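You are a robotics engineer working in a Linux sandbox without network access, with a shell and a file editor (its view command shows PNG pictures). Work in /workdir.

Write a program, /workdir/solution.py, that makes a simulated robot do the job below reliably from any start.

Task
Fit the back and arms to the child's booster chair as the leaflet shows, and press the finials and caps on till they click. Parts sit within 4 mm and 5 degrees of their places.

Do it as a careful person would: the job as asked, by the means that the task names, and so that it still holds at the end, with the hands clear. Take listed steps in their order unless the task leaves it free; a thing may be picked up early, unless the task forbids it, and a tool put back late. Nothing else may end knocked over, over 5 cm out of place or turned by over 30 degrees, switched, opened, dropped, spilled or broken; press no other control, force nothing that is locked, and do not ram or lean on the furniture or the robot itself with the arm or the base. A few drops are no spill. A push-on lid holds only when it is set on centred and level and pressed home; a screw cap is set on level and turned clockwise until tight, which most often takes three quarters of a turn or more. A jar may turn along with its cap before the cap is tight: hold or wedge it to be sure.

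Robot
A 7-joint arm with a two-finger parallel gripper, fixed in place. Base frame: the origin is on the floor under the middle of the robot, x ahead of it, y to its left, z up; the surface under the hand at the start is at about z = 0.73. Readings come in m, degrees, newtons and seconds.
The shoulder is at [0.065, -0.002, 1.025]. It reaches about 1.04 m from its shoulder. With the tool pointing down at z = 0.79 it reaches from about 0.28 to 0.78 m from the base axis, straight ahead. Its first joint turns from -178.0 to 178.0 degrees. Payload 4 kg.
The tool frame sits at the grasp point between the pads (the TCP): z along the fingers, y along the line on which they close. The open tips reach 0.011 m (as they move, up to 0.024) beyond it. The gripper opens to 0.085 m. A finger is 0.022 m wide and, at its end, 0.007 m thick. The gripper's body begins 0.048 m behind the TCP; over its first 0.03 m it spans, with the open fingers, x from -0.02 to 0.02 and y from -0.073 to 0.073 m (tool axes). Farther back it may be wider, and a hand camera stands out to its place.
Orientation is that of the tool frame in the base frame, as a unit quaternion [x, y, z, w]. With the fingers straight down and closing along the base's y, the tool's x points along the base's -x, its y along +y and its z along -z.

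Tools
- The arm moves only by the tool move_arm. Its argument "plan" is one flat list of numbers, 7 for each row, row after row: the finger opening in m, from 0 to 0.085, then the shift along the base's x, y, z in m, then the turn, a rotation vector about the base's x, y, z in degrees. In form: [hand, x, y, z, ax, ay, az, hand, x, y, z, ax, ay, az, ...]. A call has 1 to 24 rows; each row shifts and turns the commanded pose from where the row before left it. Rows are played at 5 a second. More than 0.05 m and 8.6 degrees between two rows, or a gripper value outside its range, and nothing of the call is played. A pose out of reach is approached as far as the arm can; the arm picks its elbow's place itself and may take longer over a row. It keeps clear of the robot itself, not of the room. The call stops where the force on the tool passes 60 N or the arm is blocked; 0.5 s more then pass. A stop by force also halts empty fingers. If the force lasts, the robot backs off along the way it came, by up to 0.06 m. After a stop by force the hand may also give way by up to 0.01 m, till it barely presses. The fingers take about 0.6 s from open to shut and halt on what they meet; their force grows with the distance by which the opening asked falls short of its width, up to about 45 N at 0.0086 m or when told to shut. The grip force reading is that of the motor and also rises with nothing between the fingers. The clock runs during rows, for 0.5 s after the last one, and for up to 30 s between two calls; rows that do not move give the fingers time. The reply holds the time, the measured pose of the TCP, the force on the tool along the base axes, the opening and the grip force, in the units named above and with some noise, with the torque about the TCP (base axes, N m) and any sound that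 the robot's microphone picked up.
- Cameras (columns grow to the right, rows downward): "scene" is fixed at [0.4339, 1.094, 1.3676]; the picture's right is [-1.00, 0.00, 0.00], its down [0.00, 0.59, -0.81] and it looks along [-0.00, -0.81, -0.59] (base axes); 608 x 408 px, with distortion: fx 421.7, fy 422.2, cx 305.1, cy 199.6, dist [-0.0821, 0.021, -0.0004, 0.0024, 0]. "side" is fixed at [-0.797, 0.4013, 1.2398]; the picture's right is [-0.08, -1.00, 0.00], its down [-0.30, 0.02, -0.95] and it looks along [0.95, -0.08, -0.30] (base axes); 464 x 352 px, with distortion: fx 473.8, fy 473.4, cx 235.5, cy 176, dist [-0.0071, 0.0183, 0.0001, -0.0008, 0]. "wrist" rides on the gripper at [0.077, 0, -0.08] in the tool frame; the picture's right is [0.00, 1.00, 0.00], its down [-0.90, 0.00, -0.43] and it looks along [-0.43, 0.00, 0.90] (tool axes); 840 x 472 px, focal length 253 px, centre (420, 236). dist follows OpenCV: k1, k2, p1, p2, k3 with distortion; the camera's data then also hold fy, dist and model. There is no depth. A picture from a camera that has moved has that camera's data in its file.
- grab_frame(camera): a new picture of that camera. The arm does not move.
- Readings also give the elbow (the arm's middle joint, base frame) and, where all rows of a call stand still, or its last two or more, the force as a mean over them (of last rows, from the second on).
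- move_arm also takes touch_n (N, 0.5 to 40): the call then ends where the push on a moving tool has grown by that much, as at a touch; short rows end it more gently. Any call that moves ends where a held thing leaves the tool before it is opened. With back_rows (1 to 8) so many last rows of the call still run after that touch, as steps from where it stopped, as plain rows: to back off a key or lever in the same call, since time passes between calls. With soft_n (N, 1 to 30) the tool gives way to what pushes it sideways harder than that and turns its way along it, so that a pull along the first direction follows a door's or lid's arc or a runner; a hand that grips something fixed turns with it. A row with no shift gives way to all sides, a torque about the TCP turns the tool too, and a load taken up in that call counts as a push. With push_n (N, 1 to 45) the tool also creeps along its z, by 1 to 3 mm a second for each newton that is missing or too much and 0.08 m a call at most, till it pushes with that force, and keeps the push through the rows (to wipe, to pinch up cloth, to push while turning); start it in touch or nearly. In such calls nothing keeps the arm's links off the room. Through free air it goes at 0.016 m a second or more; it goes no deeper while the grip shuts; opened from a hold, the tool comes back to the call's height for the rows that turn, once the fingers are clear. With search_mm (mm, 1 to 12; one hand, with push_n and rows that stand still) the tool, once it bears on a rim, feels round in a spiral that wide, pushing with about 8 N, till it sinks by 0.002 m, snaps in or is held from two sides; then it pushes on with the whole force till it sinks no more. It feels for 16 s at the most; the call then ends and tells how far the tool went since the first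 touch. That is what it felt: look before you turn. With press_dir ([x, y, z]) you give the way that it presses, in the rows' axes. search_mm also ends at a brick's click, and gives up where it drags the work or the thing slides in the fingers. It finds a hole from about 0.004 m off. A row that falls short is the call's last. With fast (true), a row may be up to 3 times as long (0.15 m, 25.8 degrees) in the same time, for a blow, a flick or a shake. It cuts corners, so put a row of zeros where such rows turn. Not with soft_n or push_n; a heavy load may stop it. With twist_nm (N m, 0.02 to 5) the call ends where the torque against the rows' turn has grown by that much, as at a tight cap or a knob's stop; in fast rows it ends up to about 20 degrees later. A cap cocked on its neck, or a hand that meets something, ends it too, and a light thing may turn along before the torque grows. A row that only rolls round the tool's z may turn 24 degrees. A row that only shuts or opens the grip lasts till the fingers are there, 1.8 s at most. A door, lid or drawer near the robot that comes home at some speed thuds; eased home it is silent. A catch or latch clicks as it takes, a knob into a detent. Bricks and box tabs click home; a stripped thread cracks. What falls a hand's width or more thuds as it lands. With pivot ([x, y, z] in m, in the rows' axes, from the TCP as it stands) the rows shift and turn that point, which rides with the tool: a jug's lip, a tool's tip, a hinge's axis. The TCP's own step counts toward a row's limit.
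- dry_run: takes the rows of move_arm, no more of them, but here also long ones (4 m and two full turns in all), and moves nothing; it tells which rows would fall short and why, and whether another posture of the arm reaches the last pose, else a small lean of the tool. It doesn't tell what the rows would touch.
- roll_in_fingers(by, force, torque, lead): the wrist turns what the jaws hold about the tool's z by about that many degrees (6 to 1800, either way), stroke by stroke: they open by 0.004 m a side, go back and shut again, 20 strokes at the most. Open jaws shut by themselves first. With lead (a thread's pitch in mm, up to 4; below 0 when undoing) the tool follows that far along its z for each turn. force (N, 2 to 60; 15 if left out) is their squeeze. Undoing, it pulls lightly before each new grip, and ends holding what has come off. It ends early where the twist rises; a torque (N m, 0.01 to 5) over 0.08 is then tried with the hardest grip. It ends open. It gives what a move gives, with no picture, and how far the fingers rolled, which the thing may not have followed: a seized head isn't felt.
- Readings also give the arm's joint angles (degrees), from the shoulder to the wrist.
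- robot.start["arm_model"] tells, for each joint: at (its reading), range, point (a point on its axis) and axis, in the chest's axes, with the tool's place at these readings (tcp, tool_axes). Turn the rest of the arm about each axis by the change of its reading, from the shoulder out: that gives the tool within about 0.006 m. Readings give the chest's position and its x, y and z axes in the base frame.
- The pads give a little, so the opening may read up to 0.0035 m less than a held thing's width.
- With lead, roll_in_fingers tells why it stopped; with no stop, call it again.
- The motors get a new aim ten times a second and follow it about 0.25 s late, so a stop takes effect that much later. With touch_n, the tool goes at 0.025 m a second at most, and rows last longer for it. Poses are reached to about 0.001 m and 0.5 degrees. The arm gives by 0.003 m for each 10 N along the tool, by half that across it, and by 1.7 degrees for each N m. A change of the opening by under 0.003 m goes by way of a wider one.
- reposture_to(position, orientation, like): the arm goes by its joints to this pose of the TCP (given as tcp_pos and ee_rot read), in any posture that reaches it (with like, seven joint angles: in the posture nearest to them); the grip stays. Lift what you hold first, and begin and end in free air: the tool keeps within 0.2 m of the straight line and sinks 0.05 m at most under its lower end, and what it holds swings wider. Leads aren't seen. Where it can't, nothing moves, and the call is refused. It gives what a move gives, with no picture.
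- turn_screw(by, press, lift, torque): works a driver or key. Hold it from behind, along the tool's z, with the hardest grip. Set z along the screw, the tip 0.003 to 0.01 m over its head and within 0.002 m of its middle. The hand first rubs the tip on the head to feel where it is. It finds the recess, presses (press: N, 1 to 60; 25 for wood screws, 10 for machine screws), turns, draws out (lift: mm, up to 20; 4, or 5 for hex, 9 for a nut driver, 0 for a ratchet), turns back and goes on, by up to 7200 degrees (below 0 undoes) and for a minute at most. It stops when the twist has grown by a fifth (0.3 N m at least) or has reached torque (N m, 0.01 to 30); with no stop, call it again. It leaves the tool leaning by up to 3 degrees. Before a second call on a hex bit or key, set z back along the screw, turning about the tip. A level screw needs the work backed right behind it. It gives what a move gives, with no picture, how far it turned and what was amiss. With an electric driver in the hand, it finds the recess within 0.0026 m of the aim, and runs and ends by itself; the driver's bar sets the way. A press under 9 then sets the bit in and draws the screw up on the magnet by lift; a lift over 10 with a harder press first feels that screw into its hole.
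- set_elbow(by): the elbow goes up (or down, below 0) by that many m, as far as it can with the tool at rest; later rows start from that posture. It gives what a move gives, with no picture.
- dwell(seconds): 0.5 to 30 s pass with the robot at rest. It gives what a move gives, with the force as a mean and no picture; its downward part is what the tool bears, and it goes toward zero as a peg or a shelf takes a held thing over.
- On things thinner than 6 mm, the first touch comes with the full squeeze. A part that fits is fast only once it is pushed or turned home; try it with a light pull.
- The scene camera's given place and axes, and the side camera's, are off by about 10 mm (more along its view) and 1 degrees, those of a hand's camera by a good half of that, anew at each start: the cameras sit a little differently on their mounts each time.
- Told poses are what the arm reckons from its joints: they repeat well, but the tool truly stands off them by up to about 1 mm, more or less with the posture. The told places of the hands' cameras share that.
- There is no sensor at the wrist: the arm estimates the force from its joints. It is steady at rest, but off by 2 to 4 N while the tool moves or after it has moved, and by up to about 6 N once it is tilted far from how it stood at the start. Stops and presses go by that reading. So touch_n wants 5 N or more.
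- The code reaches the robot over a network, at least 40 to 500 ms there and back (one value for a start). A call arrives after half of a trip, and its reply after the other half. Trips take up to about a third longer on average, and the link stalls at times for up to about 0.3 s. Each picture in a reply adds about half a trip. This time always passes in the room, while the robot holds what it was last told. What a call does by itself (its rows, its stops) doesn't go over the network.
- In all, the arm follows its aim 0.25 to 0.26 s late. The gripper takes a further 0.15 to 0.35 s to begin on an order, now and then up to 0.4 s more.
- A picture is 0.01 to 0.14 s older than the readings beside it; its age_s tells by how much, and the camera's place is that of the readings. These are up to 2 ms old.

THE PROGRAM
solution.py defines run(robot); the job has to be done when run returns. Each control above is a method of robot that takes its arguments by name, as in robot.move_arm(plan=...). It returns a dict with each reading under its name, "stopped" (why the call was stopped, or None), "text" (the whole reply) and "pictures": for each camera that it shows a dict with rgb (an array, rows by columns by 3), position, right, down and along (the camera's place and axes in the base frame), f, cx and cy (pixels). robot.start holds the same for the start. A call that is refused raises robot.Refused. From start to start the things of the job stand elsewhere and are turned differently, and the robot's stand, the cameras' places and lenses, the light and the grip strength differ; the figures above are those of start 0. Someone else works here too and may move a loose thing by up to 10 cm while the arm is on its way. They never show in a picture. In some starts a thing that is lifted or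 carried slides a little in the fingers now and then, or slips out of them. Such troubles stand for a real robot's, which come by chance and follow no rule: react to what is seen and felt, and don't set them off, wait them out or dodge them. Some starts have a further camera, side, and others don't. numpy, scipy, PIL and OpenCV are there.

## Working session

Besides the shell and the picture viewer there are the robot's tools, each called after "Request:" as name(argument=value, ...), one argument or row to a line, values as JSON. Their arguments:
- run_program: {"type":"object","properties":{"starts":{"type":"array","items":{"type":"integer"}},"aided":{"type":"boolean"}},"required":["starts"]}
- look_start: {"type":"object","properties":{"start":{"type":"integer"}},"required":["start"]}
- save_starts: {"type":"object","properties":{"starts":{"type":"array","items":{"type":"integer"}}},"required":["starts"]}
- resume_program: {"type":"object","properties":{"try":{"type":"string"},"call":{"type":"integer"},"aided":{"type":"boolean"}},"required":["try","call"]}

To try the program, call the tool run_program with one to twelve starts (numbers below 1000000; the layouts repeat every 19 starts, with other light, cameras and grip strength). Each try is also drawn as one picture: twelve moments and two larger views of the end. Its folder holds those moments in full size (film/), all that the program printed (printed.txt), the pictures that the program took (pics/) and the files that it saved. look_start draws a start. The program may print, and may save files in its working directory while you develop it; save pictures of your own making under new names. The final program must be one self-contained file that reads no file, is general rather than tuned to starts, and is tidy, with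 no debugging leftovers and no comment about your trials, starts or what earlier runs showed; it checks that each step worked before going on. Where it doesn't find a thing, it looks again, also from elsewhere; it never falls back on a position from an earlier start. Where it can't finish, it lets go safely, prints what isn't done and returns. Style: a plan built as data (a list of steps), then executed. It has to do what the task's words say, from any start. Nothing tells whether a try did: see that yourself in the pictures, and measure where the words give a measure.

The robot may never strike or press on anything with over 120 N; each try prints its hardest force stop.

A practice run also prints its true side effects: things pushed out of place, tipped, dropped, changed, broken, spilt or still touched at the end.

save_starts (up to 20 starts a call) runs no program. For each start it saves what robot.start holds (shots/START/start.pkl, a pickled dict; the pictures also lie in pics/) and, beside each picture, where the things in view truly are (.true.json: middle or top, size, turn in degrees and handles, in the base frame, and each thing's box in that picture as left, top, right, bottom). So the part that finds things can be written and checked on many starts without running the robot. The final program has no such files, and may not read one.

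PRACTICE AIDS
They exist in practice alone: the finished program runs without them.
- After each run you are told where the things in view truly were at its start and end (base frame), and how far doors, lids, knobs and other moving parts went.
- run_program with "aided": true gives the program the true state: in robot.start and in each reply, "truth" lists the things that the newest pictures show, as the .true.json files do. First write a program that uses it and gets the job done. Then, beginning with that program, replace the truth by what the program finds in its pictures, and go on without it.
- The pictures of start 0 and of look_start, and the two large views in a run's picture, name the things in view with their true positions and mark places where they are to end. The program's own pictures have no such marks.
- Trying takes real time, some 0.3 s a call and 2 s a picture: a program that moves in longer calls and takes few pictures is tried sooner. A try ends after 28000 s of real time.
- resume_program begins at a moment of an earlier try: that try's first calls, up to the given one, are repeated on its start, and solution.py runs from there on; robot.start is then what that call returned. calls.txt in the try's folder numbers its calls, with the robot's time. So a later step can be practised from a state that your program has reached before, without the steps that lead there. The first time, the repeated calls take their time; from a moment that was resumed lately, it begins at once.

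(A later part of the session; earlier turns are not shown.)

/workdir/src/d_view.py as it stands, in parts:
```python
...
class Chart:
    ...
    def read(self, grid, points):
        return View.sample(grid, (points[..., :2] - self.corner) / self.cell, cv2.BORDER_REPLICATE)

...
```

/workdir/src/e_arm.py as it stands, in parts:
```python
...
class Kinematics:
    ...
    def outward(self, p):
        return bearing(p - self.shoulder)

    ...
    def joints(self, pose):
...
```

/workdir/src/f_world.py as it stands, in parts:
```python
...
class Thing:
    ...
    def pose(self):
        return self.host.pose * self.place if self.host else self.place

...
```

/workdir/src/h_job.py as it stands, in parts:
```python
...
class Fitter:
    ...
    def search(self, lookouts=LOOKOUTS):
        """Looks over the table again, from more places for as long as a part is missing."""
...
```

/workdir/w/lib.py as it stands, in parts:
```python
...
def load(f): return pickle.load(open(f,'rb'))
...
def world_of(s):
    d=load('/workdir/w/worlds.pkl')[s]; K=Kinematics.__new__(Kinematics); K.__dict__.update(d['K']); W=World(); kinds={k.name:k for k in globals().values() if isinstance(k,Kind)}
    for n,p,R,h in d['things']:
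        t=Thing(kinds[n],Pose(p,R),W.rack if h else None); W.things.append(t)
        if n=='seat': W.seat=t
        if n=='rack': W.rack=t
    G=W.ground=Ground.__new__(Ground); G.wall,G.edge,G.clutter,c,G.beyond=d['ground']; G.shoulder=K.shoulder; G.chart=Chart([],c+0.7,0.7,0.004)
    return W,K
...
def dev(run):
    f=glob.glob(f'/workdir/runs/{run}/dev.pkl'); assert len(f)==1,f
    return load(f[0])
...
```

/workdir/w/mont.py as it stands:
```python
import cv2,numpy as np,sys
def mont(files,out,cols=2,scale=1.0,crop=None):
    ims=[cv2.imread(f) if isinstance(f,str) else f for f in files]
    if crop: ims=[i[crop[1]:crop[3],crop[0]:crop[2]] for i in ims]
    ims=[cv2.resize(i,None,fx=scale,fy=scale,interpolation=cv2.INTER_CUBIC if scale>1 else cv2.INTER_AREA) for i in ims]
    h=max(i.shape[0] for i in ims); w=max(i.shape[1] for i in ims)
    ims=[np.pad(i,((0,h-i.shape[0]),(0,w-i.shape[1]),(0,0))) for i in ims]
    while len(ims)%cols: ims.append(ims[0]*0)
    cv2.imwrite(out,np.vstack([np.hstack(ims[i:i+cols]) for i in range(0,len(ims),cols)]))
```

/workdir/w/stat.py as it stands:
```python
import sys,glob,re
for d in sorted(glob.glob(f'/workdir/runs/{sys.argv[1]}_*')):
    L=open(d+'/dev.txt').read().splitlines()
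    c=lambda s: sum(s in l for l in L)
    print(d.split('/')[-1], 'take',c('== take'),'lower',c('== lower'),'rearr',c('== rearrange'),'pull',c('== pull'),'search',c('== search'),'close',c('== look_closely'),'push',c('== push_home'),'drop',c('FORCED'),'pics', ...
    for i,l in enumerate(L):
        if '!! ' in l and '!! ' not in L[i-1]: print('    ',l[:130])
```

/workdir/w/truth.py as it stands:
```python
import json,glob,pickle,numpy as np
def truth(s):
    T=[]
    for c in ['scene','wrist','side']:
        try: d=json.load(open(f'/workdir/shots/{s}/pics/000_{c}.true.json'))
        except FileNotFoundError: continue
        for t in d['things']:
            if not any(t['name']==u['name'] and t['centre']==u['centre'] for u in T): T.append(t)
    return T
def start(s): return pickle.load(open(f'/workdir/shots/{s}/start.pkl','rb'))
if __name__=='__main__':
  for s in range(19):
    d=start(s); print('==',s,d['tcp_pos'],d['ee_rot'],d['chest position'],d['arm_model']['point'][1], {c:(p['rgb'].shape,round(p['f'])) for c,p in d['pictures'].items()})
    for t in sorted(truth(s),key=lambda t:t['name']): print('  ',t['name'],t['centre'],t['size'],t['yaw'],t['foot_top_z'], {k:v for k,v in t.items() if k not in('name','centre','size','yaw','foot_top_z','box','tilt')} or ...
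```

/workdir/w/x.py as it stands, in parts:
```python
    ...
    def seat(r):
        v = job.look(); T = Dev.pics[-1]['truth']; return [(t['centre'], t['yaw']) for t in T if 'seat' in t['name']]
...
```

Request:
run_program(
  starts=[183,184,185,186,187,188,189,190,191,192,193,194],
  aided=true,
)

```text
start 183: the program ran to its end; ended at 1274 s after 526 calls; force stops 0; side effects: none; picture: runs/036_start183/film.png
truly, at the start (base frame, m): booster chair seat middle [0.431, 0.424, 0.759], turned -121.0 degrees; chair back post middle [0.662, 0.314, 0.844], turned -44.0 degrees; chair back post middle [0.627, 0.347, 0.844], turned -44.0 degrees; chair arm post middle [0.523, 0.17, 0.795], turned -44.0 degrees; chair arm post middle [0.488, 0.203, 0.795], turned -44.0 degrees; chair spindle middle [0.627, 0.278, 0.826], turned -44.0 degrees; chair spindle middle [0.593, 0.311, 0.826], turned -44.0 degrees; chair spindle middle [0.592, 0.242, 0.826], turned -44.0 degrees; chair spindle middle [0.558, 0.275, 0.826], turned -44.0 degrees; chair spindle middle [0.558, 0.206, 0.826], turned -44.0 degrees; chair armrest middle [0.656, 0.509, 0.736], turned -122.0 degrees; chair armrest middle [0.384, 0.662, 0.736], turned 151.0 degrees; red crest rail middle [0.689, 0.253, 0.747], turned -141.0 degrees; red chair finial middle [0.189, 0.517, 0.741], turned -54.0 degrees; red chair finial middle [0.203, 0.443, 0.741], turned -40.0 degrees; dark armrest cap middle [0.358, 0.237, 0.738], turned 51.0 degrees
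truly, at the end (base frame, m): booster chair seat middle [0.398, 0.401, 0.759], turned -120.0 degrees; chair back post middle [0.424, 0.262, 0.864], turned -44.0 degrees; chair back post middle [0.532, 0.449, 0.864], turned -31.0 degrees; chair arm post middle [0.294, 0.337, 0.815], turned -1.0 degrees; chair arm post middle [0.403, 0.524, 0.815], turned -18.0 degrees; chair spindle middle [0.442, 0.293, 0.846], turned -46.0 degrees; chair spindle middle [0.478, 0.355, 0.846], turned -30.0 degrees; chair spindle middle [0.514, 0.417, 0.846], turned -32.0 degrees; chair spindle middle [0.496, 0.386, 0.846], turned -31.0 degrees; chair spindle middle [0.46, 0.324, 0.846], turned -30.0 degrees; chair armrest middle [0.353, 0.303, 0.857], turned -120.0 degrees; chair armrest middle [0.462, 0.49, 0.857], turned -120.0 degrees; red crest rail middle [0.478, 0.355, 0.943], turned -120.0 degrees; red chair finial middle [0.424, 0.262, 0.971], turned -22.0 degrees; red chair finial middle [0.532, 0.449, 0.971], turned -114.0 degrees; dark armrest cap middle [0.294, 0.337, 0.872], turned -26.0 degrees
Trying to lay the parts out within reach: the seat is not where it was.
Trying to fit the armrest at -108 mm: forced drop.
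Trying to fit the armrest at 108 mm: forced drop.
Trying to fit the finial at 108 mm: the finial is not where it was.
Trying to fit the cap at -108 mm: forced drop.
finished 1272.7

start 184: the simulator could not run this start; take another

start 185: the simulator could not run this start; take another

start 186: the program ran to its end; ended at 732 s after 246 calls; force stops 0; side effects: booster back post0 on the floor; picture: runs/036_start186/film.png
truly, at the start (base frame, m): booster chair seat middle [0.462, 0.543, 0.759], turned -139.0 degrees; chair back post middle [0.642, 0.373, 0.844], turned -47.0 degrees; chair back post middle [0.61, 0.408, 0.844], turned -47.0 degrees; chair arm post middle [0.495, 0.237, 0.795], turned -47.0 degrees; chair arm post middle [0.463, 0.273, 0.795], turned -47.0 degrees; chair spindle middle [0.606, 0.339, 0.826], turned -47.0 degrees; chair spindle middle [0.573, 0.374, 0.826], turned -47.0 degrees; chair spindle middle [0.569, 0.305, 0.826], turned -47.0 degrees; chair spindle middle [0.536, 0.34, 0.826], turned -47.0 degrees; chair spindle middle [0.532, 0.271, 0.826], turned -47.0 degrees; chair armrest middle [0.406, 0.773, 0.736], turned -45.0 degrees; chair armrest middle [0.237, 0.639, 0.736], turned 133.0 degrees; red crest rail middle [0.644, 0.238, 0.747], turned 47.0 degrees; red chair finial middle [0.275, 0.589, 0.741], turned -86.0 degrees; red chair finial middle [0.357, 0.396, 0.741], turned 96.0 degrees; dark armrest cap middle [0.375, 0.268, 0.738], turned -69.0 degrees
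truly, at the end (base frame, m): booster chair seat middle [0.376, 0.466, 0.759], turned -139.0 degrees; chair back post middle [0.005, 0.468, 0.012], turned -87.0 degrees; chair back post middle [0.517, 0.468, 0.864], turned -116.0 degrees; chair arm post middle [0.495, 0.237, 0.795], turned -47.0 degrees; chair arm post middle [0.463, 0.273, 0.795], turned -47.0 degrees; chair spindle middle [0.606, 0.339, 0.826], turned -47.0 degrees; chair spindle middle [0.573, 0.374, 0.826], turned -47.0 degrees; chair spindle middle [0.569, 0.305, 0.826], turned -47.0 degrees; chair spindle middle [0.536, 0.34, 0.826], turned -47.0 degrees; chair spindle middle [0.532, 0.271, 0.826], turned -47.0 degrees; chair armrest middle [0.406, 0.773, 0.736], turned -45.0 degrees; chair armrest middle [0.237, 0.639, 0.736], turned 133.0 degrees; red crest rail middle [0.644, 0.238, 0.747], turned 47.0 degrees; red chair finial middle [0.275, 0.589, 0.741], turned -86.0 degrees; red chair finial middle [0.175, 0.517, 0.741], turned 114.0 degrees; dark armrest cap middle [0.375, 0.268, 0.738], turned -69.0 degrees
Trying to fit the back post at -108 mm: forced drop.
Trying to fit the back post at 108 mm: forced drop.
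Trying to fit the back post at 108 mm: no back post was found.
Trying to fit the back post at 108 mm: the back post is not where it was.
Trying to fit the back post at 108 mm: the back post is not where it was.
GAVE UP at step 4 732.4

start 187: the program ran to its end; ended at 1120 s after 492 calls; force stops 0; side effects: none; picture: runs/036_start187/film.png
truly, at the start (base frame, m): booster chair seat middle [0.506, 0.364, 0.759], turned -47.0 degrees; chair back post middle [0.725, 0.26, 0.844], turned -43.0 degrees; chair back post middle [0.69, 0.292, 0.844], turned -43.0 degrees; chair arm post middle [0.589, 0.113, 0.795], turned -43.0 degrees; chair arm post middle [0.553, 0.146, 0.795], turned -43.0 degrees; chair spindle middle [0.691, 0.223, 0.826], turned -43.0 degrees; chair spindle middle [0.655, 0.256, 0.826], turned -43.0 degrees; chair spindle middle [0.657, 0.186, 0.826], turned -43.0 degrees; chair spindle middle [0.621, 0.219, 0.826], turned -43.0 degrees; chair spindle middle [0.623, 0.15, 0.826], turned -43.0 degrees; chair armrest middle [0.528, 0.698, 0.736], turned -46.0 degrees; chair armrest middle [0.641, 0.537, 0.736], turned -148.0 degrees; red crest rail middle [0.711, 0.119, 0.747], turned -138.0 degrees; red chair finial middle [0.301, 0.508, 0.741], turned -84.0 degrees; red chair finial middle [0.363, 0.289, 0.741], turned -1.0 degrees; dark armrest cap middle [0.468, 0.153, 0.738], turned -90.0 degrees
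truly, at the end (base frame, m): booster chair seat middle [0.431, 0.294, 0.759], turned -47.0 degrees; chair back post middle [0.572, 0.277, 0.864], turned -32.0 degrees; chair back post middle [0.425, 0.436, 0.864], turned -16.0 degrees; chair arm post middle [0.462, 0.176, 0.815], turned -15.0 degrees; chair arm post middle [0.315, 0.334, 0.815], turned -36.0 degrees; chair spindle middle [0.449, 0.409, 0.846], turned 58.0 degrees; chair spindle middle [0.523, 0.33, 0.846], turned -77.0 degrees; chair spindle middle [0.649, 0.292, 0.737], turned -47.0 degrees; chair spindle middle [0.498, 0.357, 0.846], turned -62.0 degrees; chair spindle middle [0.474, 0.383, 0.846], turned 43.0 degrees; chair armrest middle [0.365, 0.38, 0.857], turned 133.0 degrees; chair armrest middle [0.512, 0.222, 0.857], turned -47.0 degrees; red crest rail middle [0.711, 0.119, 0.747], turned -138.0 degrees; red chair finial middle [0.288, 0.511, 0.741], turned -84.0 degrees; red chair finial middle [0.128, 0.5, 0.741], turned 31.0 degrees; dark armrest cap middle [0.324, 0.459, 0.738], turned 105.0 degrees
Trying to fit the back post at -108 mm: forced drop.
Trying to fit the arm post at -108 mm: forced drop.
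Trying to fit the armrest at -108 mm: forced drop.
Trying to fit the spindle at 0 mm: forced drop.
Trying to fit the spindle at 72 mm: there is no way to bring the spindle to its place.
Trying to fit the spindle at 72 mm: there is no way to bring the spindle to its place.
Trying to fit the spindle at 72 mm: there is no way to bring the spindle to its place.
Trying to fit the spindle at 72 mm: there is no way to bring the spindle to its place.
GAVE UP at step 13 1120.1

start 188: the program ran to its end; ended at 1135 s after 516 calls; force stops 0; side effects: none; picture: runs/036_start188/film.png
truly, at the start (base frame, m): booster chair seat middle [0.687, 0.089, 0.759], turned -171.0 degrees; chair back post middle [0.716, -0.145, 0.844], turned -89.0 degrees; chair back post middle [0.715, -0.097, 0.844], turned -89.0 degrees; chair arm post middle [0.516, -0.149, 0.795], turned -89.0 degrees; chair arm post middle [0.515, -0.101, 0.795], turned -89.0 degrees; chair spindle middle [0.666, -0.146, 0.826], turned -89.0 degrees; chair spindle middle [0.665, -0.098, 0.826], turned -89.0 degrees; chair spindle middle [0.616, -0.147, 0.826], turned -89.0 degrees; chair spindle middle [0.615, -0.099, 0.826], turned -89.0 degrees; chair spindle middle [0.566, -0.148, 0.826], turned -89.0 degrees; chair armrest middle [0.62, 0.267, 0.736], turned -96.0 degrees; chair armrest middle [0.717, 0.348, 0.736], turned 80.0 degrees; red crest rail middle [0.582, -0.227, 0.747], turned 2.0 degrees; red chair finial middle [0.557, 0.388, 0.741], turned -176.0 degrees; red chair finial middle [0.469, 0.067, 0.741], turned 132.0 degrees; dark armrest cap middle [0.392, 0.105, 0.738], turned -171.0 degrees
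truly, at the end (base frame, m): booster chair seat middle [0.595, 0.072, 0.759], turned -170.0 degrees; chair back post middle [0.505, -0.037, 0.864], turned -80.0 degrees; chair back post middle [0.718, 0.0, 0.864], turned -84.0 degrees; chair arm post middle [0.691, 0.148, 0.815], turned -6.0 degrees; chair arm post middle [0.479, 0.111, 0.815], turned 149.0 degrees; chair spindle middle [0.611, -0.019, 0.846], turned -81.0 degrees; chair spindle middle [0.54, -0.031, 0.846], turned -95.0 degrees; chair spindle middle [0.575, -0.025, 0.846], turned -95.0 degrees; chair spindle middle [0.682, -0.006, 0.846], turned -80.0 degrees; chair spindle middle [0.647, -0.012, 0.846], turned -80.0 degrees; chair armrest middle [0.704, 0.081, 0.857], turned -170.0 degrees; chair armrest middle [0.491, 0.044, 0.857], turned -170.0 degrees; red crest rail middle [0.611, -0.019, 0.943], turned 10.0 degrees; red chair finial middle [0.718, 0.0, 0.971], turned 135.0 degrees; red chair finial middle [0.505, -0.037, 0.971], turned 127.0 degrees; dark armrest cap middle [0.479, 0.111, 0.872], turned 153.0 degrees
Trying to fit the arm post at -108 mm: forced drop.
Trying to fit the arm post at -108 mm: the part slipped out of the fingers.
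Trying to fit the arm post at 108 mm: forced drop.
Trying to fit the armrest at 108 mm: forced drop.
finished 1134.7

start 189: the program ran to its end; ended at 1021 s after 464 calls; force stops 0; side effects: none; picture: runs/036_start189/film.png
truly, at the start (base frame, m): booster chair seat middle [0.376, 0.498, 0.759], turned -44.0 degrees; chair back post middle [0.587, 0.385, 0.844], turned -49.0 degrees; chair back post middle [0.555, 0.421, 0.844], turned -49.0 degrees; chair arm post middle [0.437, 0.252, 0.795], turned -49.0 degrees; chair arm post middle [0.405, 0.288, 0.795], turned -49.0 degrees; chair spindle middle [0.55, 0.352, 0.826], turned -49.0 degrees; chair spindle middle [0.518, 0.388, 0.826], turned -49.0 degrees; chair spindle middle [0.512, 0.318, 0.826], turned -49.0 degrees; chair spindle middle [0.48, 0.354, 0.826], turned -49.0 degrees; chair spindle middle [0.475, 0.285, 0.826], turned -49.0 degrees; chair armrest middle [0.373, 0.739, 0.736], turned -144.0 degrees; chair armrest middle [0.195, 0.638, 0.736], turned 145.0 degrees; red crest rail middle [0.603, 0.278, 0.747], turned 43.0 degrees; red chair finial middle [0.19, 0.426, 0.741], turned -147.0 degrees; red chair finial middle [0.337, 0.279, 0.741], turned 161.0 degrees; dark armrest cap middle [0.394, 0.222, 0.738], turned 43.0 degrees
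truly, at the end (base frame, m): booster chair seat middle [0.358, 0.479, 0.759], turned -43.0 degrees; chair back post middle [0.5, 0.472, 0.864], turned -44.0 degrees; chair back post middle [0.343, 0.62, 0.864], turned -13.0 degrees; chair arm post middle [0.397, 0.362, 0.815], turned -28.0 degrees; chair arm post middle [0.24, 0.511, 0.815], turned -69.0 degrees; chair spindle middle [0.474, 0.496, 0.846], turned 16.0 degrees; chair spindle middle [0.369, 0.595, 0.846], turned 32.0 degrees; chair spindle middle [0.395, 0.571, 0.846], turned -41.0 degrees; chair spindle middle [0.448, 0.521, 0.846], turned 17.0 degrees; chair spindle middle [0.421, 0.546, 0.846], turned -28.0 degrees; chair armrest middle [0.444, 0.412, 0.857], turned -43.0 degrees; chair armrest middle [0.286, 0.561, 0.857], turned -43.0 degrees; red crest rail middle [0.422, 0.546, 0.943], turned 137.0 degrees; red chair finial middle [0.343, 0.62, 0.971], turned -101.0 degrees; red chair finial middle [0.5, 0.472, 0.971], turned -153.0 degrees; dark armrest cap middle [0.24, 0.511, 0.872], turned 89.0 degrees
Trying to fit the arm post at -108 mm: forced drop.
Trying to fit the armrest at -108 mm: forced drop.
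Trying to fit the spindle at -36 mm: forced drop.
finished 1020.9

start 190: the simulator could not run this start; take another

start 191: the simulator could not run this start; take another

start 192: the program ran to its end; ended at 944 s after 396 calls; force stops 0; side effects: booster spindle2 on the floor; picture: runs/036_start192/film.png
truly, at the start (base frame, m): booster chair seat middle [0.34, 0.482, 0.759], turned -45.0 degrees; chair back post middle [0.574, 0.41, 0.844], turned -44.0 degrees; chair back post middle [0.54, 0.443, 0.844], turned -44.0 degrees; chair arm post middle [0.435, 0.266, 0.795], turned -44.0 degrees; chair arm post middle [0.401, 0.3, 0.795], turned -44.0 degrees; chair spindle middle [0.539, 0.374, 0.826], turned -44.0 degrees; chair spindle middle [0.505, 0.407, 0.826], turned -44.0 degrees; chair spindle middle [0.505, 0.338, 0.826], turned -44.0 degrees; chair spindle middle [0.47, 0.371, 0.826], turned -44.0 degrees; chair spindle middle [0.47, 0.302, 0.826], turned -44.0 degrees; chair armrest middle [0.325, 0.713, 0.736], turned -52.0 degrees; chair armrest middle [0.255, 0.757, 0.736], turned -47.0 degrees; red crest rail middle [0.596, 0.294, 0.747], turned 59.0 degrees; red chair finial middle [0.192, 0.58, 0.741], turned 86.0 degrees; red chair finial middle [0.277, 0.279, 0.741], turned -107.0 degrees; dark armrest cap middle [0.434, 0.638, 0.738], turned -125.0 degrees
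truly, at the end (base frame, m): booster chair seat middle [0.34, 0.482, 0.759], turned -45.0 degrees; chair back post middle [0.482, 0.47, 0.864], turned -30.0 degrees; chair back post middle [0.329, 0.623, 0.864], turned -15.0 degrees; chair arm post middle [0.223, 0.517, 0.815], turned 0.0 degrees; chair arm post middle [0.375, 0.364, 0.815], turned -45.0 degrees; chair spindle middle [0.38, 0.572, 0.846], turned 30.0 degrees; chair spindle middle [0.354, 0.597, 0.846], turned 30.0 degrees; chair spindle middle [0.288, 0.077, 0.032], turned -99.0 degrees; chair spindle middle [0.431, 0.521, 0.846], turned 18.0 degrees; chair spindle middle [0.405, 0.546, 0.846], turned -16.0 degrees; chair armrest middle [0.271, 0.565, 0.857], turned -45.0 degrees; chair armrest middle [0.424, 0.412, 0.857], turned -45.0 degrees; red crest rail middle [0.596, 0.294, 0.747], turned 59.0 degrees; red chair finial middle [0.192, 0.58, 0.741], turned 86.0 degrees; red chair finial middle [0.277, 0.278, 0.741], turned -106.0 degrees; dark armrest cap middle [0.434, 0.638, 0.738], turned -125.0 degrees
Trying to fit the back post at -108 mm: forced drop.
Trying to fit the spindle at 0 mm: the part slipped out of the fingers.
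Trying to fit the spindle at 0 mm: forced drop.
Trying to fit the spindle at 0 mm: a move ended early (stopped in row 1: the arm was blocked (upper arm on something outside); the commanded pose is now the measured one).
Trying to fit the spindle at -36 mm: forced drop.
Trying to fit the spindle at 72 mm: there is no way to bring the spindle to its place.
Trying to fit the spindle at 72 mm: there is no way to bring the spindle to its place.
Trying to fit the spindle at 72 mm: there is no way to bring the spindle to its place.
Trying to fit the spindle at 72 mm: there is no way to bring the spindle to its place.
GAVE UP at step 13 943.8

start 193: the simulator could not run this start; take another

start 194: the program ran to its end; ended at 962 s after 421 calls; force stops 0; side effects: none; picture: runs/036_start194/film.png
truly, at the start (base frame, m): booster chair seat middle [0.411, 0.411, 0.759], turned -45.0 degrees; chair back post middle [0.652, 0.309, 0.844], turned -47.0 degrees; chair back post middle [0.62, 0.345, 0.844], turned -47.0 degrees; chair arm post middle [0.505, 0.174, 0.795], turned -47.0 degrees; chair arm post middle [0.473, 0.209, 0.795], turned -47.0 degrees; chair spindle middle [0.616, 0.275, 0.826], turned -47.0 degrees; chair spindle middle [0.583, 0.311, 0.826], turned -47.0 degrees; chair spindle middle [0.579, 0.241, 0.826], turned -47.0 degrees; chair spindle middle [0.546, 0.277, 0.826], turned -47.0 degrees; chair spindle middle [0.542, 0.208, 0.826], turned -47.0 degrees; chair armrest middle [0.565, 0.491, 0.736], turned -134.0 degrees; chair armrest middle [0.355, 0.65, 0.736], turned -75.0 degrees; red crest rail middle [0.667, 0.235, 0.747], turned 39.0 degrees; red chair finial middle [0.234, 0.36, 0.741],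 turned 40.0 degrees; red chair finial middle [0.285, 0.526, 0.741], turned -48.0 degrees; dark armrest cap middle [0.263, 0.304, 0.738], turned 91.0 degrees
truly, at the end (base frame, m): booster chair seat middle [0.411, 0.411, 0.759], turned -45.0 degrees; chair back post middle [0.552, 0.4, 0.864], turned -31.0 degrees; chair back post middle [0.399, 0.552, 0.864], turned -16.0 degrees; chair arm post middle [0.446, 0.294, 0.815], turned -30.0 degrees; chair arm post middle [0.293, 0.446, 0.815], turned -14.0 degrees; chair spindle middle [0.476, 0.476, 0.846], turned -31.0 degrees; chair spindle middle [0.451, 0.501, 0.846], turned 30.0 degrees; chair spindle middle [0.527, 0.425, 0.846], turned 26.0 degrees; chair spindle middle [0.425, 0.527, 0.846], turned -91.0 degrees; chair spindle middle [0.501, 0.45, 0.846], turned -50.0 degrees; chair armrest middle [0.494, 0.341, 0.857], turned -45.0 degrees; chair armrest middle [0.341, 0.495, 0.857], turned -45.0 degrees; red crest rail middle [0.476, 0.476, 0.943], turned 135.0 degrees; red chair finial middle [0.399, 0.552, 0.971], turned 98.0 degrees; red chair finial middle [0.552, 0.4, 0.971], turned 160.0 degrees; dark armrest cap middle [0.293, 0.446, 0.872], turned 95.0 degrees
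Trying to fit the spindle at 36 mm: forced drop.
Trying to fit the cap at 108 mm: forced drop.
finished 960.5
```

```bash
cd /workdir; ls runs | grep 036; df -h . | tail -1; du -sh runs; free -m; python3 w/stat.py 036 2>&1 | grep -v "forced drop"
```

```text
036_start183
036_start184
036_start185
036_start186
036_start187
036_start188
036_start189
036_start190
036_start191
036_start192
036_start193
036_start194
/dev/vda        252G   19G   63G  23% /
17G	runs
               total        used        free      shared  buff/cache   available
Mem:            3984         386        3104          13         743        3598
Swap:              0           0           0
036_start183 take 21 lower 16 rearr 5 pull 3 search 7 close 5 push 0 drop 3 pics 179 | [526 1272.7
     [ 28  78.1] !!  pull the seat is not where it was
     [409 1010.7] !!  take the finial is not where it was
036_start184 take 9 lower 5 rearr 3 pull 1 search 2 close 1 push 0 drop 1 pics 57 | [195 353.4]
036_start185 take 3 lower 1 rearr 1 pull 1 search 3 close 2 push 0 drop 1 pics 44 | [134 281.2]
     [ 14  26.1] !!  survey the seat was not found
     [110 239.2] !!  take the back post slid in the fingers
036_start186 take 6 lower 1 rearr 2 pull 1 search 5 close 7 push 0 drop 2 pics 92 | [246 732.4]
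     [150 384.6] !!  fit no back post was found
     [184 512.5] !!  take the back post is not where it was
     [244 728.3] !!  take the back post is not where it was
036_start187 take 16 lower 10 rearr 18 pull 4 search 11 close 5 push 1 drop 4 pics 159 | [492 1120.1
     [453 1042.2] !!  fit there is no way to bring the spindle to its place
     [466 1068.9] !!  fit there is no way to bring the spindle to its place
     [478 1090.0] !!  fit there is no way to bring the spindle to its place
     [490 1112.3] !!  fit there is no way to bring the spindle to its place
036_start188 take 24 lower 16 rearr 4 pull 1 search 5 close 5 push 0 drop 3 pics 162 | [516 1134.7
     [126 261.4] !!  take the part slipped out of the fingers
036_start189 take 20 lower 16 rearr 1 pull 1 search 4 close 4 push 0 drop 3 pics 149 | [464 1020.9
036_start190 take 9 lower 7 rearr 5 pull 3 search 3 close 0 push 0 drop 0 pics 68 | [214 379.0]
036_start191 take 2 lower 1 rearr 0 pull 0 search 1 close 2 push 0 drop 1 pics 30 | [ 79 192.3]
036_start192 take 13 lower 9 rearr 11 pull 0 search 8 close 7 push 1 drop 3 pics 138 | [396 943.8]
     [162 333.2] !!  take the part slipped out of the fingers
     [211 460.5] !!  look_closely a move ended early (stopped in row 1: the arm was blocked (upper arm on something outside); the comma
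     [330 750.3] !!  fit there is no way to bring the spindle to its place
     [342 771.0] !!  fit there is no way to bring the spindle to its place
     [368 846.4] !!  fit there is no way to bring the spindle to its place
     [394 927.1] !!  fit there is no way to bring the spindle to its place
036_start193 take 8 lower 4 rearr 2 pull 1 search 2 close 1 push 0 drop 1 pics 49 | [164 334.8]
036_start194 take 21 lower 16 rearr 3 pull 0 search 2 close 2 push 0 drop 2 pics 126 | [421 960.5]
```

```bash
cd /workdir/runs && for s in 184 185 190 191 193; do echo "--- $s"; ls 036_start$s; tail -4 036_start$s/dev.txt | cut -c1-230; tail -2 036_start$s/calls.txt | cut -c1-200; cat 036_start$s/printed.txt; done
```

```text
--- 184
dev.txt
pics
printed.txt
solution.py
[192 348.0] PIC 55 wrist
[193 351.1]   move 9  [0.665  0.8449] [44 23 10  0] F [0.8, -1.9, 0.3] T [0.27, 0.12, 0.02] gap 0.0 elb -19
[194 353.4]   move 8  [0.5918 0.841 ] [ 44 -22   0   0] F [0.8, -0.7, -0.5] T [0.16, 0.16, 0.03] gap 0.0 elb 16
[195 353.4] PIC 56 wrist
Trying to fit the armrest at 108 mm: forced drop.
--- 185
dev.txt
pics
printed.txt
solution.py
[131 277.9]   move 11  [0.7358 0.8563] [36 -8 20  0] F [0.4, 0.7, 0.1] T [-0.17, 0.06, 0.03] gap 0.0 elb -58
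[132 277.9] PIC 42 wrist
[133 281.2]   move 10  [0.6105 0.9312] [ 19 -22  20   0] F [-0.3, 0.7, -0.4] T [-0.02, -0.07, -0.06] gap 0.0 elb -39
[134 281.2] PIC 43 wrist
Trying to find the parts: the seat was not found.
Trying to fit the back post at -108 mm: forced drop.
Trying to fit the back post at 108 mm: the back post slid in the fingers.
--- 190
dev.txt
pics
printed.txt
solution.py
[213 376.6]   move 3  [0.5547 0.947 ] [27  4  0  0] F [-0.8, -1.2, -0.2] T [0.27, -0.27, 0.18] gap 9.2 elb -11
[213 376.6] == set_down (state 64) cost 0.2 spindle 0 seat
[214 379.0]   move 7  [0.5157 0.9701] [47  3  0  0] F [-0.8, -1.0, 0.2] T [0.31, -0.12, 0.06] gap 9.2 elb -23
[214 379.0] == lower (state 65) seat 
--- 191
dev.txt
pics
printed.txt
solution.py
[ 76 190.8]   move 7  [0.4531 0.9567] [23 12  0  0] F [-0.5, 0.8, 0.4] T [0.02, -0.13, -0.04] gap 0.0 elb -29
[ 77 190.8] PIC 28 wrist
[ 78 192.3]   move 4  [0.3391 0.8671] [ 23 -17   0   0] F [0.1, 0.6, 1.7] T [-0.09, 0.19, 0.04] gap 0.0 elb -14
[ 79 192.3] PIC 29 wrist
Trying to fit the back post at 108 mm: forced drop.
--- 193
dev.txt
pics
printed.txt
solution.py
[164 334.8]     fit chair  sup 0.77 n 634 [ 0.3 -0.1 -0.1  0.1 -0.  -0.1] lean 0.1
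[164 334.8]     fit chair  sup 0.76 n 634 [-0.  -0.  -0.1  0.1 -0.  -0. ] lean 0.1
[164 334.8] == fit (state 47) armrest 
[164 334.8] == take (state 48) cost 1.0 armrest 0 None
Trying to fit the arm post at -108 mm: forced drop.tail: cannot open '036_start184/calls.txt' for reading: No such file or directory
tail: cannot open '036_start185/calls.txt' for reading: No such file or directory
tail: cannot open '036_start190/calls.txt' for reading: No such file or directory
tail: cannot open '036_start191/calls.txt' for reading: No such file or directory
tail: cannot open '036_start193/calls.txt' for reading: No such file or directory
```

```bash
cd /workdir && grep -n -B22 -A6 "upper arm" runs/036_start192/dev.txt | grep -v "PIC\|fit " | head -40 | cut -c1-260; grep -l "blocked" runs/0[23]*/dev.txt
```

```text
363-[193 425.6]   move 1  [0.556  0.9054] [ 42 -27   0  -1] F [-1.7, 1.6, 1.1] T [-0.21, -0.18, 0.05] gap 9.1 elb 27
364-[193 425.6]    FORCED DROP
365-[194 427.2]   move 4  [0.5561 0.9453] [ 42 -27   0  -1] F [-1.3, 0.6, 0.1] T [-0.09, -0.19, -0.11] gap 17.3 elb 29
366-[194 427.2] !!  take forced drop
368-[194 427.2] == recover (state 54)
369-[195 428.7]   move 1  [0.5561 0.9451] [ 42 -27   0  -1] F [-1.2, 1.4, 0.2] T [-0.17, -0.19, -0.09] gap 35.2 elb 28
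370-[196 430.5]   move 5  [0.5555 1.0353] [ 42 -27   0  -1] F [-0.1, 1.6, 0.5] T [-0.13, -0.02, -0.02] gap 35.2 elb 23
371-[196 430.5] == search (state 55)
372-[197 432.1]   move 4  [0.409  1.0796] [40  0 15  0] F [-1.7, 0.9, 1.2] T [-0.02, -0.21, -0.19] gap 0.0 elb -2
374-[199 434.5]   move 4  [0.5517 1.0796] [43  0 29  0] F [-1.9, 0.8, -0.4] T [-0.11, -0.44, -0.19] gap 0.0 elb 4
376-[201 437.7]   move 8  [0.5488 1.0811] [80 -1 30  0] F [-1.1, 2.4, 1.1] T [-0.16, -0.24, -0.18] gap 0.0 elb -13
378-[203 439.8]   move 4  [0.4099 1.0797] [82  0 16  0] F [-1.5, 2.2, 1.0] T [-0.3, -0.04, -0.1] gap 0.0 elb -7
380-[205 443.8]   move 12  [0.601  1.0501] [ 60 -70  -1   0] F [0.0, 0.7, 0.4] T [-0.04, -0.11, 0.06] gap 0.0 elb 15
382-[206 443.8]     find_rack True
383-[206 443.8] == look_closely (state 56) spindle
384-[207 449.7]   move 8  [0.4982 0.9376] [48  2 11  0] F [0.3, 2.2, 0.7] T [-0.33, 0.04, -0.05] gap 0.0 elb -9
385:[208 451.9]   move 7  [0.4106 0.8406] [37 65 20  1] F [-1.5, 2.2, 0.3] T [-0.31, -0.21, -0.01] gap 0.0 elb -123 the upper arm leant on something, up to 39 N hardest press of base, trunk or arm so far: 39 N
387:[210 456.8]   set_ 0 {'by': 0.15} [0.4088 0.8383] [37 65 20  0] F [-0.8, 1.3, 0.0] T [-0.07, -0.2, -0.04] gap 0.0 elb -15 out of reach, approached as far as the arm can: row 1 the upper arm leant on something, up to 40 N hardest press of base, trunk or arm
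388:[211 460.5]   move 14  [0.4116 0.8446] [38 66 19  1] F [-1.8, 1.5, 0.4] T [-0.1, -0.3, -0.1] gap 0.0 elb -116 the upper arm leant on something, up to 74 N hardest press of base, trunk or arm so far: 74 N stops so far: 1 stopped in row 1: the arm was blocke
389:[211 460.5] !!  look_closely a move ended early (stopped in row 1: the arm was blocked (upper arm on something outside); the commanded pose is now the measured one)
390:[211 460.5] !!  search a move ended early (stopped in row 1: the arm was blocked (upper arm on something outside); the commanded pose is now the measured one)
391:[211 460.5] !!  recover a move ended early (stopped in row 1: the arm was blocked (upper arm on something outside); the commanded pose is now the measured one)
392-[211 460.5] == recover (state 57)
393-[212 461.9]   move 1  [0.4116 0.8446] [38 66 19  1] F [-1.6, 1.7, 0.7] T [-0.14, -0.27, -0.08] gap 17.9 elb -116 hardest press of base, trunk or arm so far: 74 N stops so far: 1
394-[213 463.8]   move 5  [0.4122 0.9351] [38 66 19  1] F [-1.3, 1.1, 0.7] T [-0.07, -0.22, -0.07] gap 17.9 elb -103 hardest press of base, trunk or arm so far: 74 N stops so far: 1
395-[213 463.8] == search (state 58)
396-[214 466.0]   set_ 0 {'by': 0.15} [0.4117 0.9345] [38 66 19  1] F [-0.9, 2.0, -0.8] T [-0.11, -0.14, -0.03] gap 17.9 elb -27 out of reach, approached as far as the arm can: row 1 hardest press of base, trunk or arm so far: 74 N stops so far: 1
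397-[215 468.6]   move 9  [0.4105 1.0808] [40  0 15  0] F [0.4, 1.1, 0.4] T [-0.07, -0.06, -0.15] gap 0.0 elb -7 hardest press of base, trunk or arm so far: 74 N stops so far: 1
runs/025_start12/dev.txt
runs/036_start192/dev.txt
```

View /workdir/runs/036_start192/film.png

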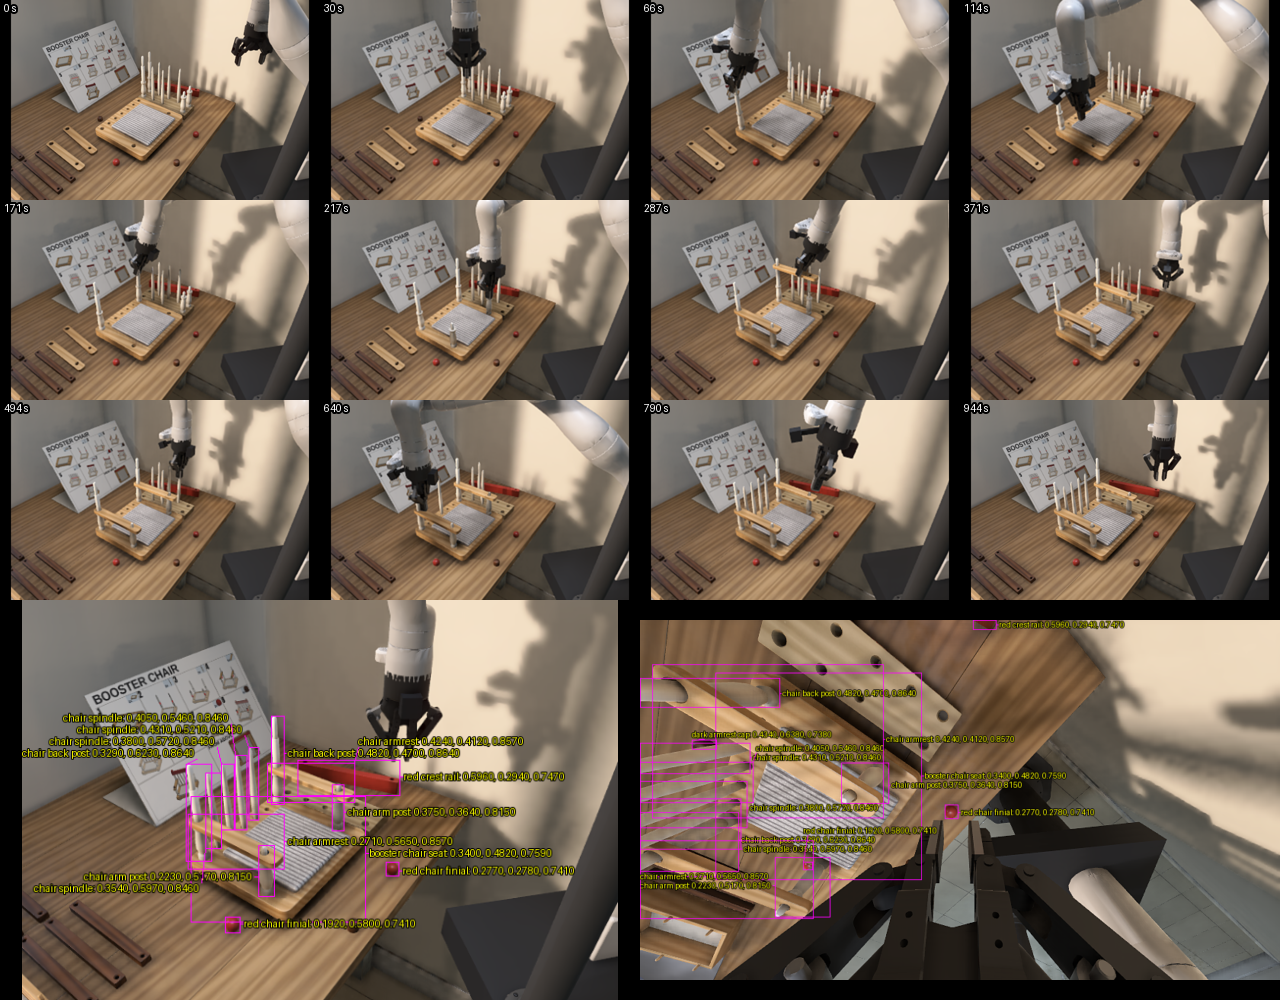

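```bash
cd /workdir && grep -c "leant" runs/0[23]*/dev.txt | grep -v ":0"; grep -h -m1 "leant" runs/0[23]*/dev.txt | cut -c1-220; cd w; cat > elb.py <<'E'
from lib import *
import re
rows=[]
for f in sorted(glob.glob('/workdir/runs/03*/dev.txt')):
    prev=None
    for l in open(f):
        m=re.search(r'  (move|set_|repo) (\d+) .*?\[([\d. ]+)\] \[([-\d ]+)\] F.* elb (-?\d+)',l)
        if m:
            r,z=map(float,m.group(3).split()); o,y,p,ro=map(int,m.group(4).split())
            rows.append([o,r,z,y,p,ro,int(m.group(5)),m.group(1)=='move',int(m.group(2)),prev if prev is not None else 0]); prev=int(m.group(5))
A=np.array(rows,float); np.save('elb.npy',A); print(len(A))
W,K=world_of(2); A=A[A[:,7]==1]
P=K.pose(A[:,:6]); q=K.joints(P); e=A[:,6]
print(np.percentile(abs(e),[50,90,99,99.9,100]))
for lo in range(-90,90,10):
    s=(q[4]>=lo)&(q[4]<lo+10)
    if s.sum(): print(lo,s.sum(),np.percentile(e[s],[0,5,50,95,100]).round())
for n in range(19):
    W,K=world_of(n); print(n,round(float(W.ground.chart.read(W.ground.wall,K.shoulder[None])[0]),3),round(K.outward(W.seat.pose.p)),round(K.outward(W.rack.pose.p)),end='; ')
E
python3 elb.py
```

```text
runs/031_start139/dev.txt:2
runs/036_start192/dev.txt:3
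[294 495.1]   move 23  [0.5591 0.8065] [24 58  0  0] F [-0.2, 1.2, 0.2] T [-0.21, 0.07, -0.13] gap 0.0 the upper arm leant on something, up to 7 N
[208 451.9]   move 7  [0.4106 0.8406] [37 65 20  1] F [-1.5, 2.2, 0.3] T [-0.31, -0.21, -0.01] gap 0.0 elb -123 the upper arm leant on something, up to 39 N hardest press of base, trunk or arm so far: 39 N
11440
[ 24.     60.    112.    183.608 240.   ]
-80 8 [-1. -1.  8. 14. 14.]
-70 12 [-87. -87. -10.  15.  15.]
-60 1 [21. 21. 21. 21. 21.]
-50 14 [-75. -31.  54.  62.  69.]
-40 13 [-123. -119.  -23.   11.   18.]
-30 87 [-108. -106.  -51.   30.   52.]
-20 284 [-134. -112.  -53.   23.   61.]
-10 2658 [-143.  -66.  -18.   40.  102.]
0 7272 [-196.  -60.  -17.   37.  240.]
10 500 [-84. -45.   9.  68. 134.]
20 218 [-125.  -40.   22.   88.  140.]
30 78 [-97. -75.  19. 109. 127.]
40 30 [-92. -88.   1. 165. 165.]
50 33 [-60. -59.  -9. 147. 232.]
60 17 [-105. -100.  161.  190.  191.]
70 14 [ 40.  61. 104. 120. 120.]
80 2 [ 61.  65.  98. 132. 136.]
0 0.352 48 24; 1 0.305 54 32; 2 0.25 60 40; 3 0.4 44 24; 4 0.347 49 27; 5 0.254 56 39; 6 0.305 51 32; 7 0.291 9 -11; 8 0.3 55 33; 9 0.354 48 24; 10 0.303 53 30; 11 0.252 62 35; 12 0.351 49 26; 13 0.397 44 21; 14 0.352 50 28; 15 0.308 53 33; 16 0.454 39 19; 17 0.298 8 -12; 18 0.249 58 38; 
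```

```bash
cd /workdir && ls runs/036_start192/pics | head -5; ls shots/2/pics; sed -n 208,212p runs/036_start192/calls.txt | cut -c1-400; python3 - <<'E'
import cv2,glob,numpy as np
fs=[f for s in (2,0,6) for f in sorted(glob.glob(f'/workdir/shots/{s}/pics/*.png')) if 'wrist' not in f]
print(fs)
ims=[cv2.resize(cv2.imread(f),(560,390)) for f in fs][:4]
while len(ims)<4: ims.append(0*ims[0])
cv2.imwrite('/workdir/w/a.png',np.vstack([np.hstack(ims[:2]),np.hstack(ims[2:])]))
E
```

```text
000_scene.json
000_scene.png
000_side.json
000_side.png
000_wrist.json
000_scene.json
000_scene.png
000_scene.true.json
000_side.json
000_side.png
000_side.true.json
000_wrist.json
000_wrist.png
000_wrist.true.json
208 451.9 s move_arm
209 452.2 s grab_frame
210 456.8 s set_elbow
211 460.5 s move_arm
212 461.9 s move_arm
['/workdir/shots/2/pics/000_scene.png', '/workdir/shots/2/pics/000_side.png', '/workdir/shots/0/pics/000_scene.png', '/workdir/shots/0/pics/000_side.png', '/workdir/shots/6/pics/000_scene.png', '/workdir/shots/6/pics/000_side.png']
```

View /workdir/w/a.png

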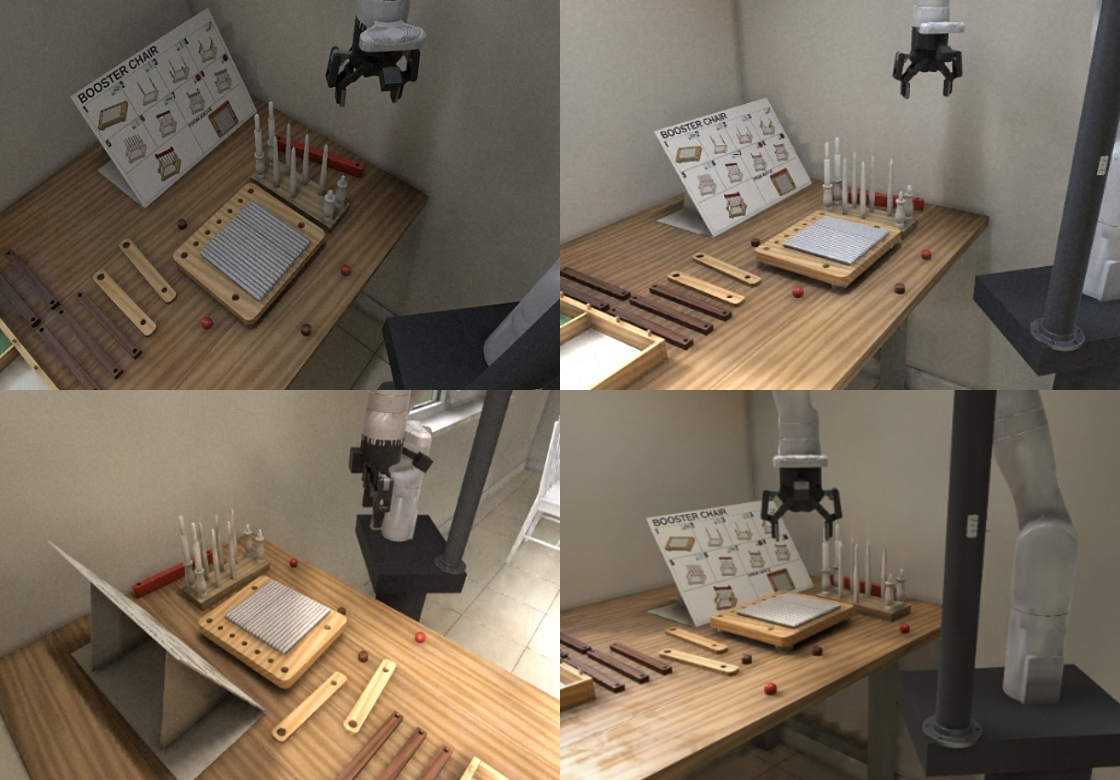

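```bash
cd /workdir/w && cat > elb2.py <<'E'
from lib import *
A=np.load('elb.npy'); W,K=world_of(2)
prevpose=np.roll(A,1,0); keep=(A[:,7]==1)&(A[:,8]>=4); B=prevpose[keep]; A=A[keep]
P=K.pose(A[:,:6]); q=K.joints(P); q0=K.joints(K.pose(B[:,:6])); e=A[:,6]; e0=A[:,9]
F=dict(one=np.ones(len(e)),prev=e0,q7=q[6],q7p=q0[6],q5=q[4],q5p=q0[4],q1=q[0],q1p=q0[0])
for names in (['one','q7'],['one','q7','q5'],['one','q7','q5','q1'],list(F)):
    X=np.column_stack([F[n] for n in names]); c=np.linalg.lstsq(X,e,rcond=None)[0]; r=e-X@c
    print(dict(zip(names,c.round(2))),'res',np.percentile(abs(r),[50,90,99,100]).round())
print(len(e))
bad=np.argsort(-abs(r))[:28]
for i in bad: print(B[i,:6].round(2),int(e0[i]),'set' if B[i,7]==0 else '   ','->',A[i,:6].round(2),int(A[i,8]),int(e[i]),q[:,i].round())
E
python3 elb2.py; python3 -c "
import pickle; s=pickle.load(open('/workdir/shots/2/start.pkl','rb')); print(s['arm_model']['range'], s['arm_model']['at'], s['joint angles'])"
```

```text
{'one': np.float64(-15.67), 'q7': np.float64(-0.43)} res [ 15.  46.  87. 327.]
{'one': np.float64(-16.35), 'q7': np.float64(-0.4), 'q5': np.float64(0.62)} res [ 15.  45.  87. 322.]
{'one': np.float64(-4.25), 'q7': np.float64(-0.41), 'q5': np.float64(0.73), 'q1': np.float64(-0.26)} res [ 13.  44.  88. 328.]
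{'one': np.float64(-0.35), 'prev': np.float64(0.96), 'q7': np.float64(-0.47), 'q7p': np.float64(0.47), 'q5': np.float64(0.94), 'q5p': np.float64(-0.87), 'q1': np.float64(-0.46), 'q1p': np.float64(0.44)} res [  3.  16.  41. 172.]
7250
[ 13.     0.33   1.07 167.     0.     0.  ] 93 set -> [ 61.     0.33   1.07 167.     0.    -1.  ] 11 240 [ 62.   3.   0.  99.   1.  78. 166.]
[  54.      0.65    1.01 -100.     24.      0.  ] 0     -> [ 81.     0.61   0.78 -92.    24.     0.  ] 11 140 [  93.   59.    0.   64.   26.   65. -116.]
[ 54.     0.65   0.99  81.   -36.     0.  ] 1     -> [47.    0.51  1.04 39.   -9.    0.  ] 10 144 [50. 34.  0. 62.  5. 91. 36.]
[ 54.     0.65   0.93  81.   -52.     0.  ] -1     -> [ 48.     0.54   1.    53.   -29.     0.  ] 11 134 [ 59.  50.   0.  45.  20. 106.  44.]
[ 54.     0.65   1.01  81.   -29.     0.  ] 0     -> [43.    0.55  1.05 46.   -9.    4.  ] 9 127 [48. 37.  0. 53.  9. 94. 41.]
[37.    0.41  0.84 65.   20.    0.  ] -15 set -> [38.    0.41  0.84 66.   19.    1.  ] 14 -116 [ 24.  28.   0. 117. -34.  35. 108.]
[84.    0.59  0.85 42.   19.    0.  ] 5     -> [ 92.    0.6   0.9 -34.   37.    0. ] 9 232 [105.  35.   0. 101.  58.  31. -95.]
[ 85.     0.57   0.79 -62.    60.     0.  ] 77     -> [ 66.     0.51   1.03 -31.     8.     0.  ] 7 -110 [ 69.  23.   0.  80.   5.  70. -35.]
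[-12.     0.41   1.08   0.    15.     0.  ] 0     -> [ 30.     0.33   1.07 150.     0.     0.  ] 4 -7 [ 30.   3.   0.  99.  -0.  78. 150.]
[66.    0.64  0.89 -5.   30.    0.  ] -1     -> [ 72.     0.66   0.82 -72.    60.     0.  ] 9 167 [  96.   68.    0.   63.   63.   75. -129.]
[46.    0.76  0.94 68.   -2.   18.  ] -76     -> [ 44.     0.64   0.97 119.   -60.     0.  ] 13 -105 [69. 48.  0. 79. 67. 69. 59.]
[ 88.     0.65   0.78 -65.    60.     0.  ] 18 set -> [50.    0.78  0.83 -1.   35.    8.  ] 12 -125 [ 54.  56.   0.  69.  25.  22. -23.]
[ 67.     0.56   0.97 -32.    15.     0.  ] 30     -> [ 78.     0.55   0.82 -84.    45.     0.  ] 7 165 [ 100.   56.    0.   79.   47.   69. -133.]
[ 87.     0.65   0.8  -64.    30.     0.  ] -73     -> [46.    0.76  0.94 68.   -2.   18.  ] 13 -76 [50. 59.  0. 33. 10. 73. 62.]
[ 45.     0.58   0.84 -43.    20.     0.  ] -13     -> [42.    0.63  0.91 10.   10.    0.  ] 10 -143 [41. 42.  0. 70. -2. 58. 12.]
[  8.     0.54   0.84 -11.    20.     0.  ] 44     -> [  20.      0.44    0.82 -110.      0.      0.  ] 12 135 [  20.   34.    0.  106.   -0.   40. -110.]
[ 92.    0.6   0.9 -34.   37.    0. ] 104 set -> [ 87.     0.52   0.82 -67.    45.     0.  ] 9 189 [ 112.   48.    0.  100.   61.   54. -139.]
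[  67.      0.56    1.1  -137.      7.      0.  ] 21     -> [  43.      0.56    1.01 -148.    -45.      0.  ] 10 15 [ 26.  19.   0. 109. -63.  37. -83.]
[ 54.     0.81   0.8  -83.    45.   -29.  ] 62     -> [ 45.     0.72   0.91 -12.    27.   -14.  ] 16 -119 [ 41.  44.   0.  75. -15.  34.  -1.]
[44.    0.56  0.8   6.    3.    0.  ] -34     -> [ 50.     0.56   0.82 -96.    30.     0.  ] 13 109 [  65.   54.    0.   72.   30.   69. -126.]
[28.    0.41  1.08  0.   15.    0.  ] 0     -> [ 33.     0.33   1.07 147.     0.     0.  ] 4 -11 [ 33.   3.   0.  99.  -0.  78. 147.]
[ 35.     0.64   1.06 117.    -5.     5.  ] -9     -> [ 44.     0.64   0.96 134.   -60.     0.  ] 11 136 [67. 41.  0. 95. 81. 55. 53.]
[35.    0.41  1.08  0.   15.    0.  ] 0     -> [ 33.     0.33   1.07 147.     0.     0.  ] 4 -13 [ 33.   3.   0.  99.  -0.  78. 147.]
[  7.     0.69   0.85 126.     0.     0.  ] -72     -> [15.    0.71  0.8  27.   20.    0.  ] 12 -102 [ 11.  56.   0.  66. -16.  42.  42.]
[32.    0.66  1.06 80.    3.    6.  ] -40     -> [ 47.     0.64   0.97 114.   -45.     0.  ] 11 -61 [67. 46.  0. 68. 48. 70. 75.]
[86.    0.41  1.08  0.   16.    0.  ] -25     -> [ 64.     0.6    1.05 -70.     0.     0.  ] 12 -38 [ 64.  43.   0.  42.  -0.  95. -70.]
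[65.    0.5   0.93  8.    9.    0.  ] 32     -> [ 73.     0.44   0.82 -58.    10.     0.  ] 10 26 [ 79.  33.   0. 110.  16.  34. -78.]
[  69.      0.49    0.91 -117.     19.      0.  ] 56     -> [29.    0.52  0.95 -6.    0.    0.  ] 13 -52 [29. 33.  0. 79. -0. 68. -6.]
[[-175.0, 175.0], [-126.0, 126.0], [-175.0, 175.0], [2.0, 145.0], [-175.0, 175.0], [-117.0, 117.0], [-175.0, 175.0]] [33.71, 14.82, -4.68, 78.33, 1.11, 86.95, 141.74] [33.7, 14.8, -4.7, 78.3, 1.1, 87.0, 141.7]
```

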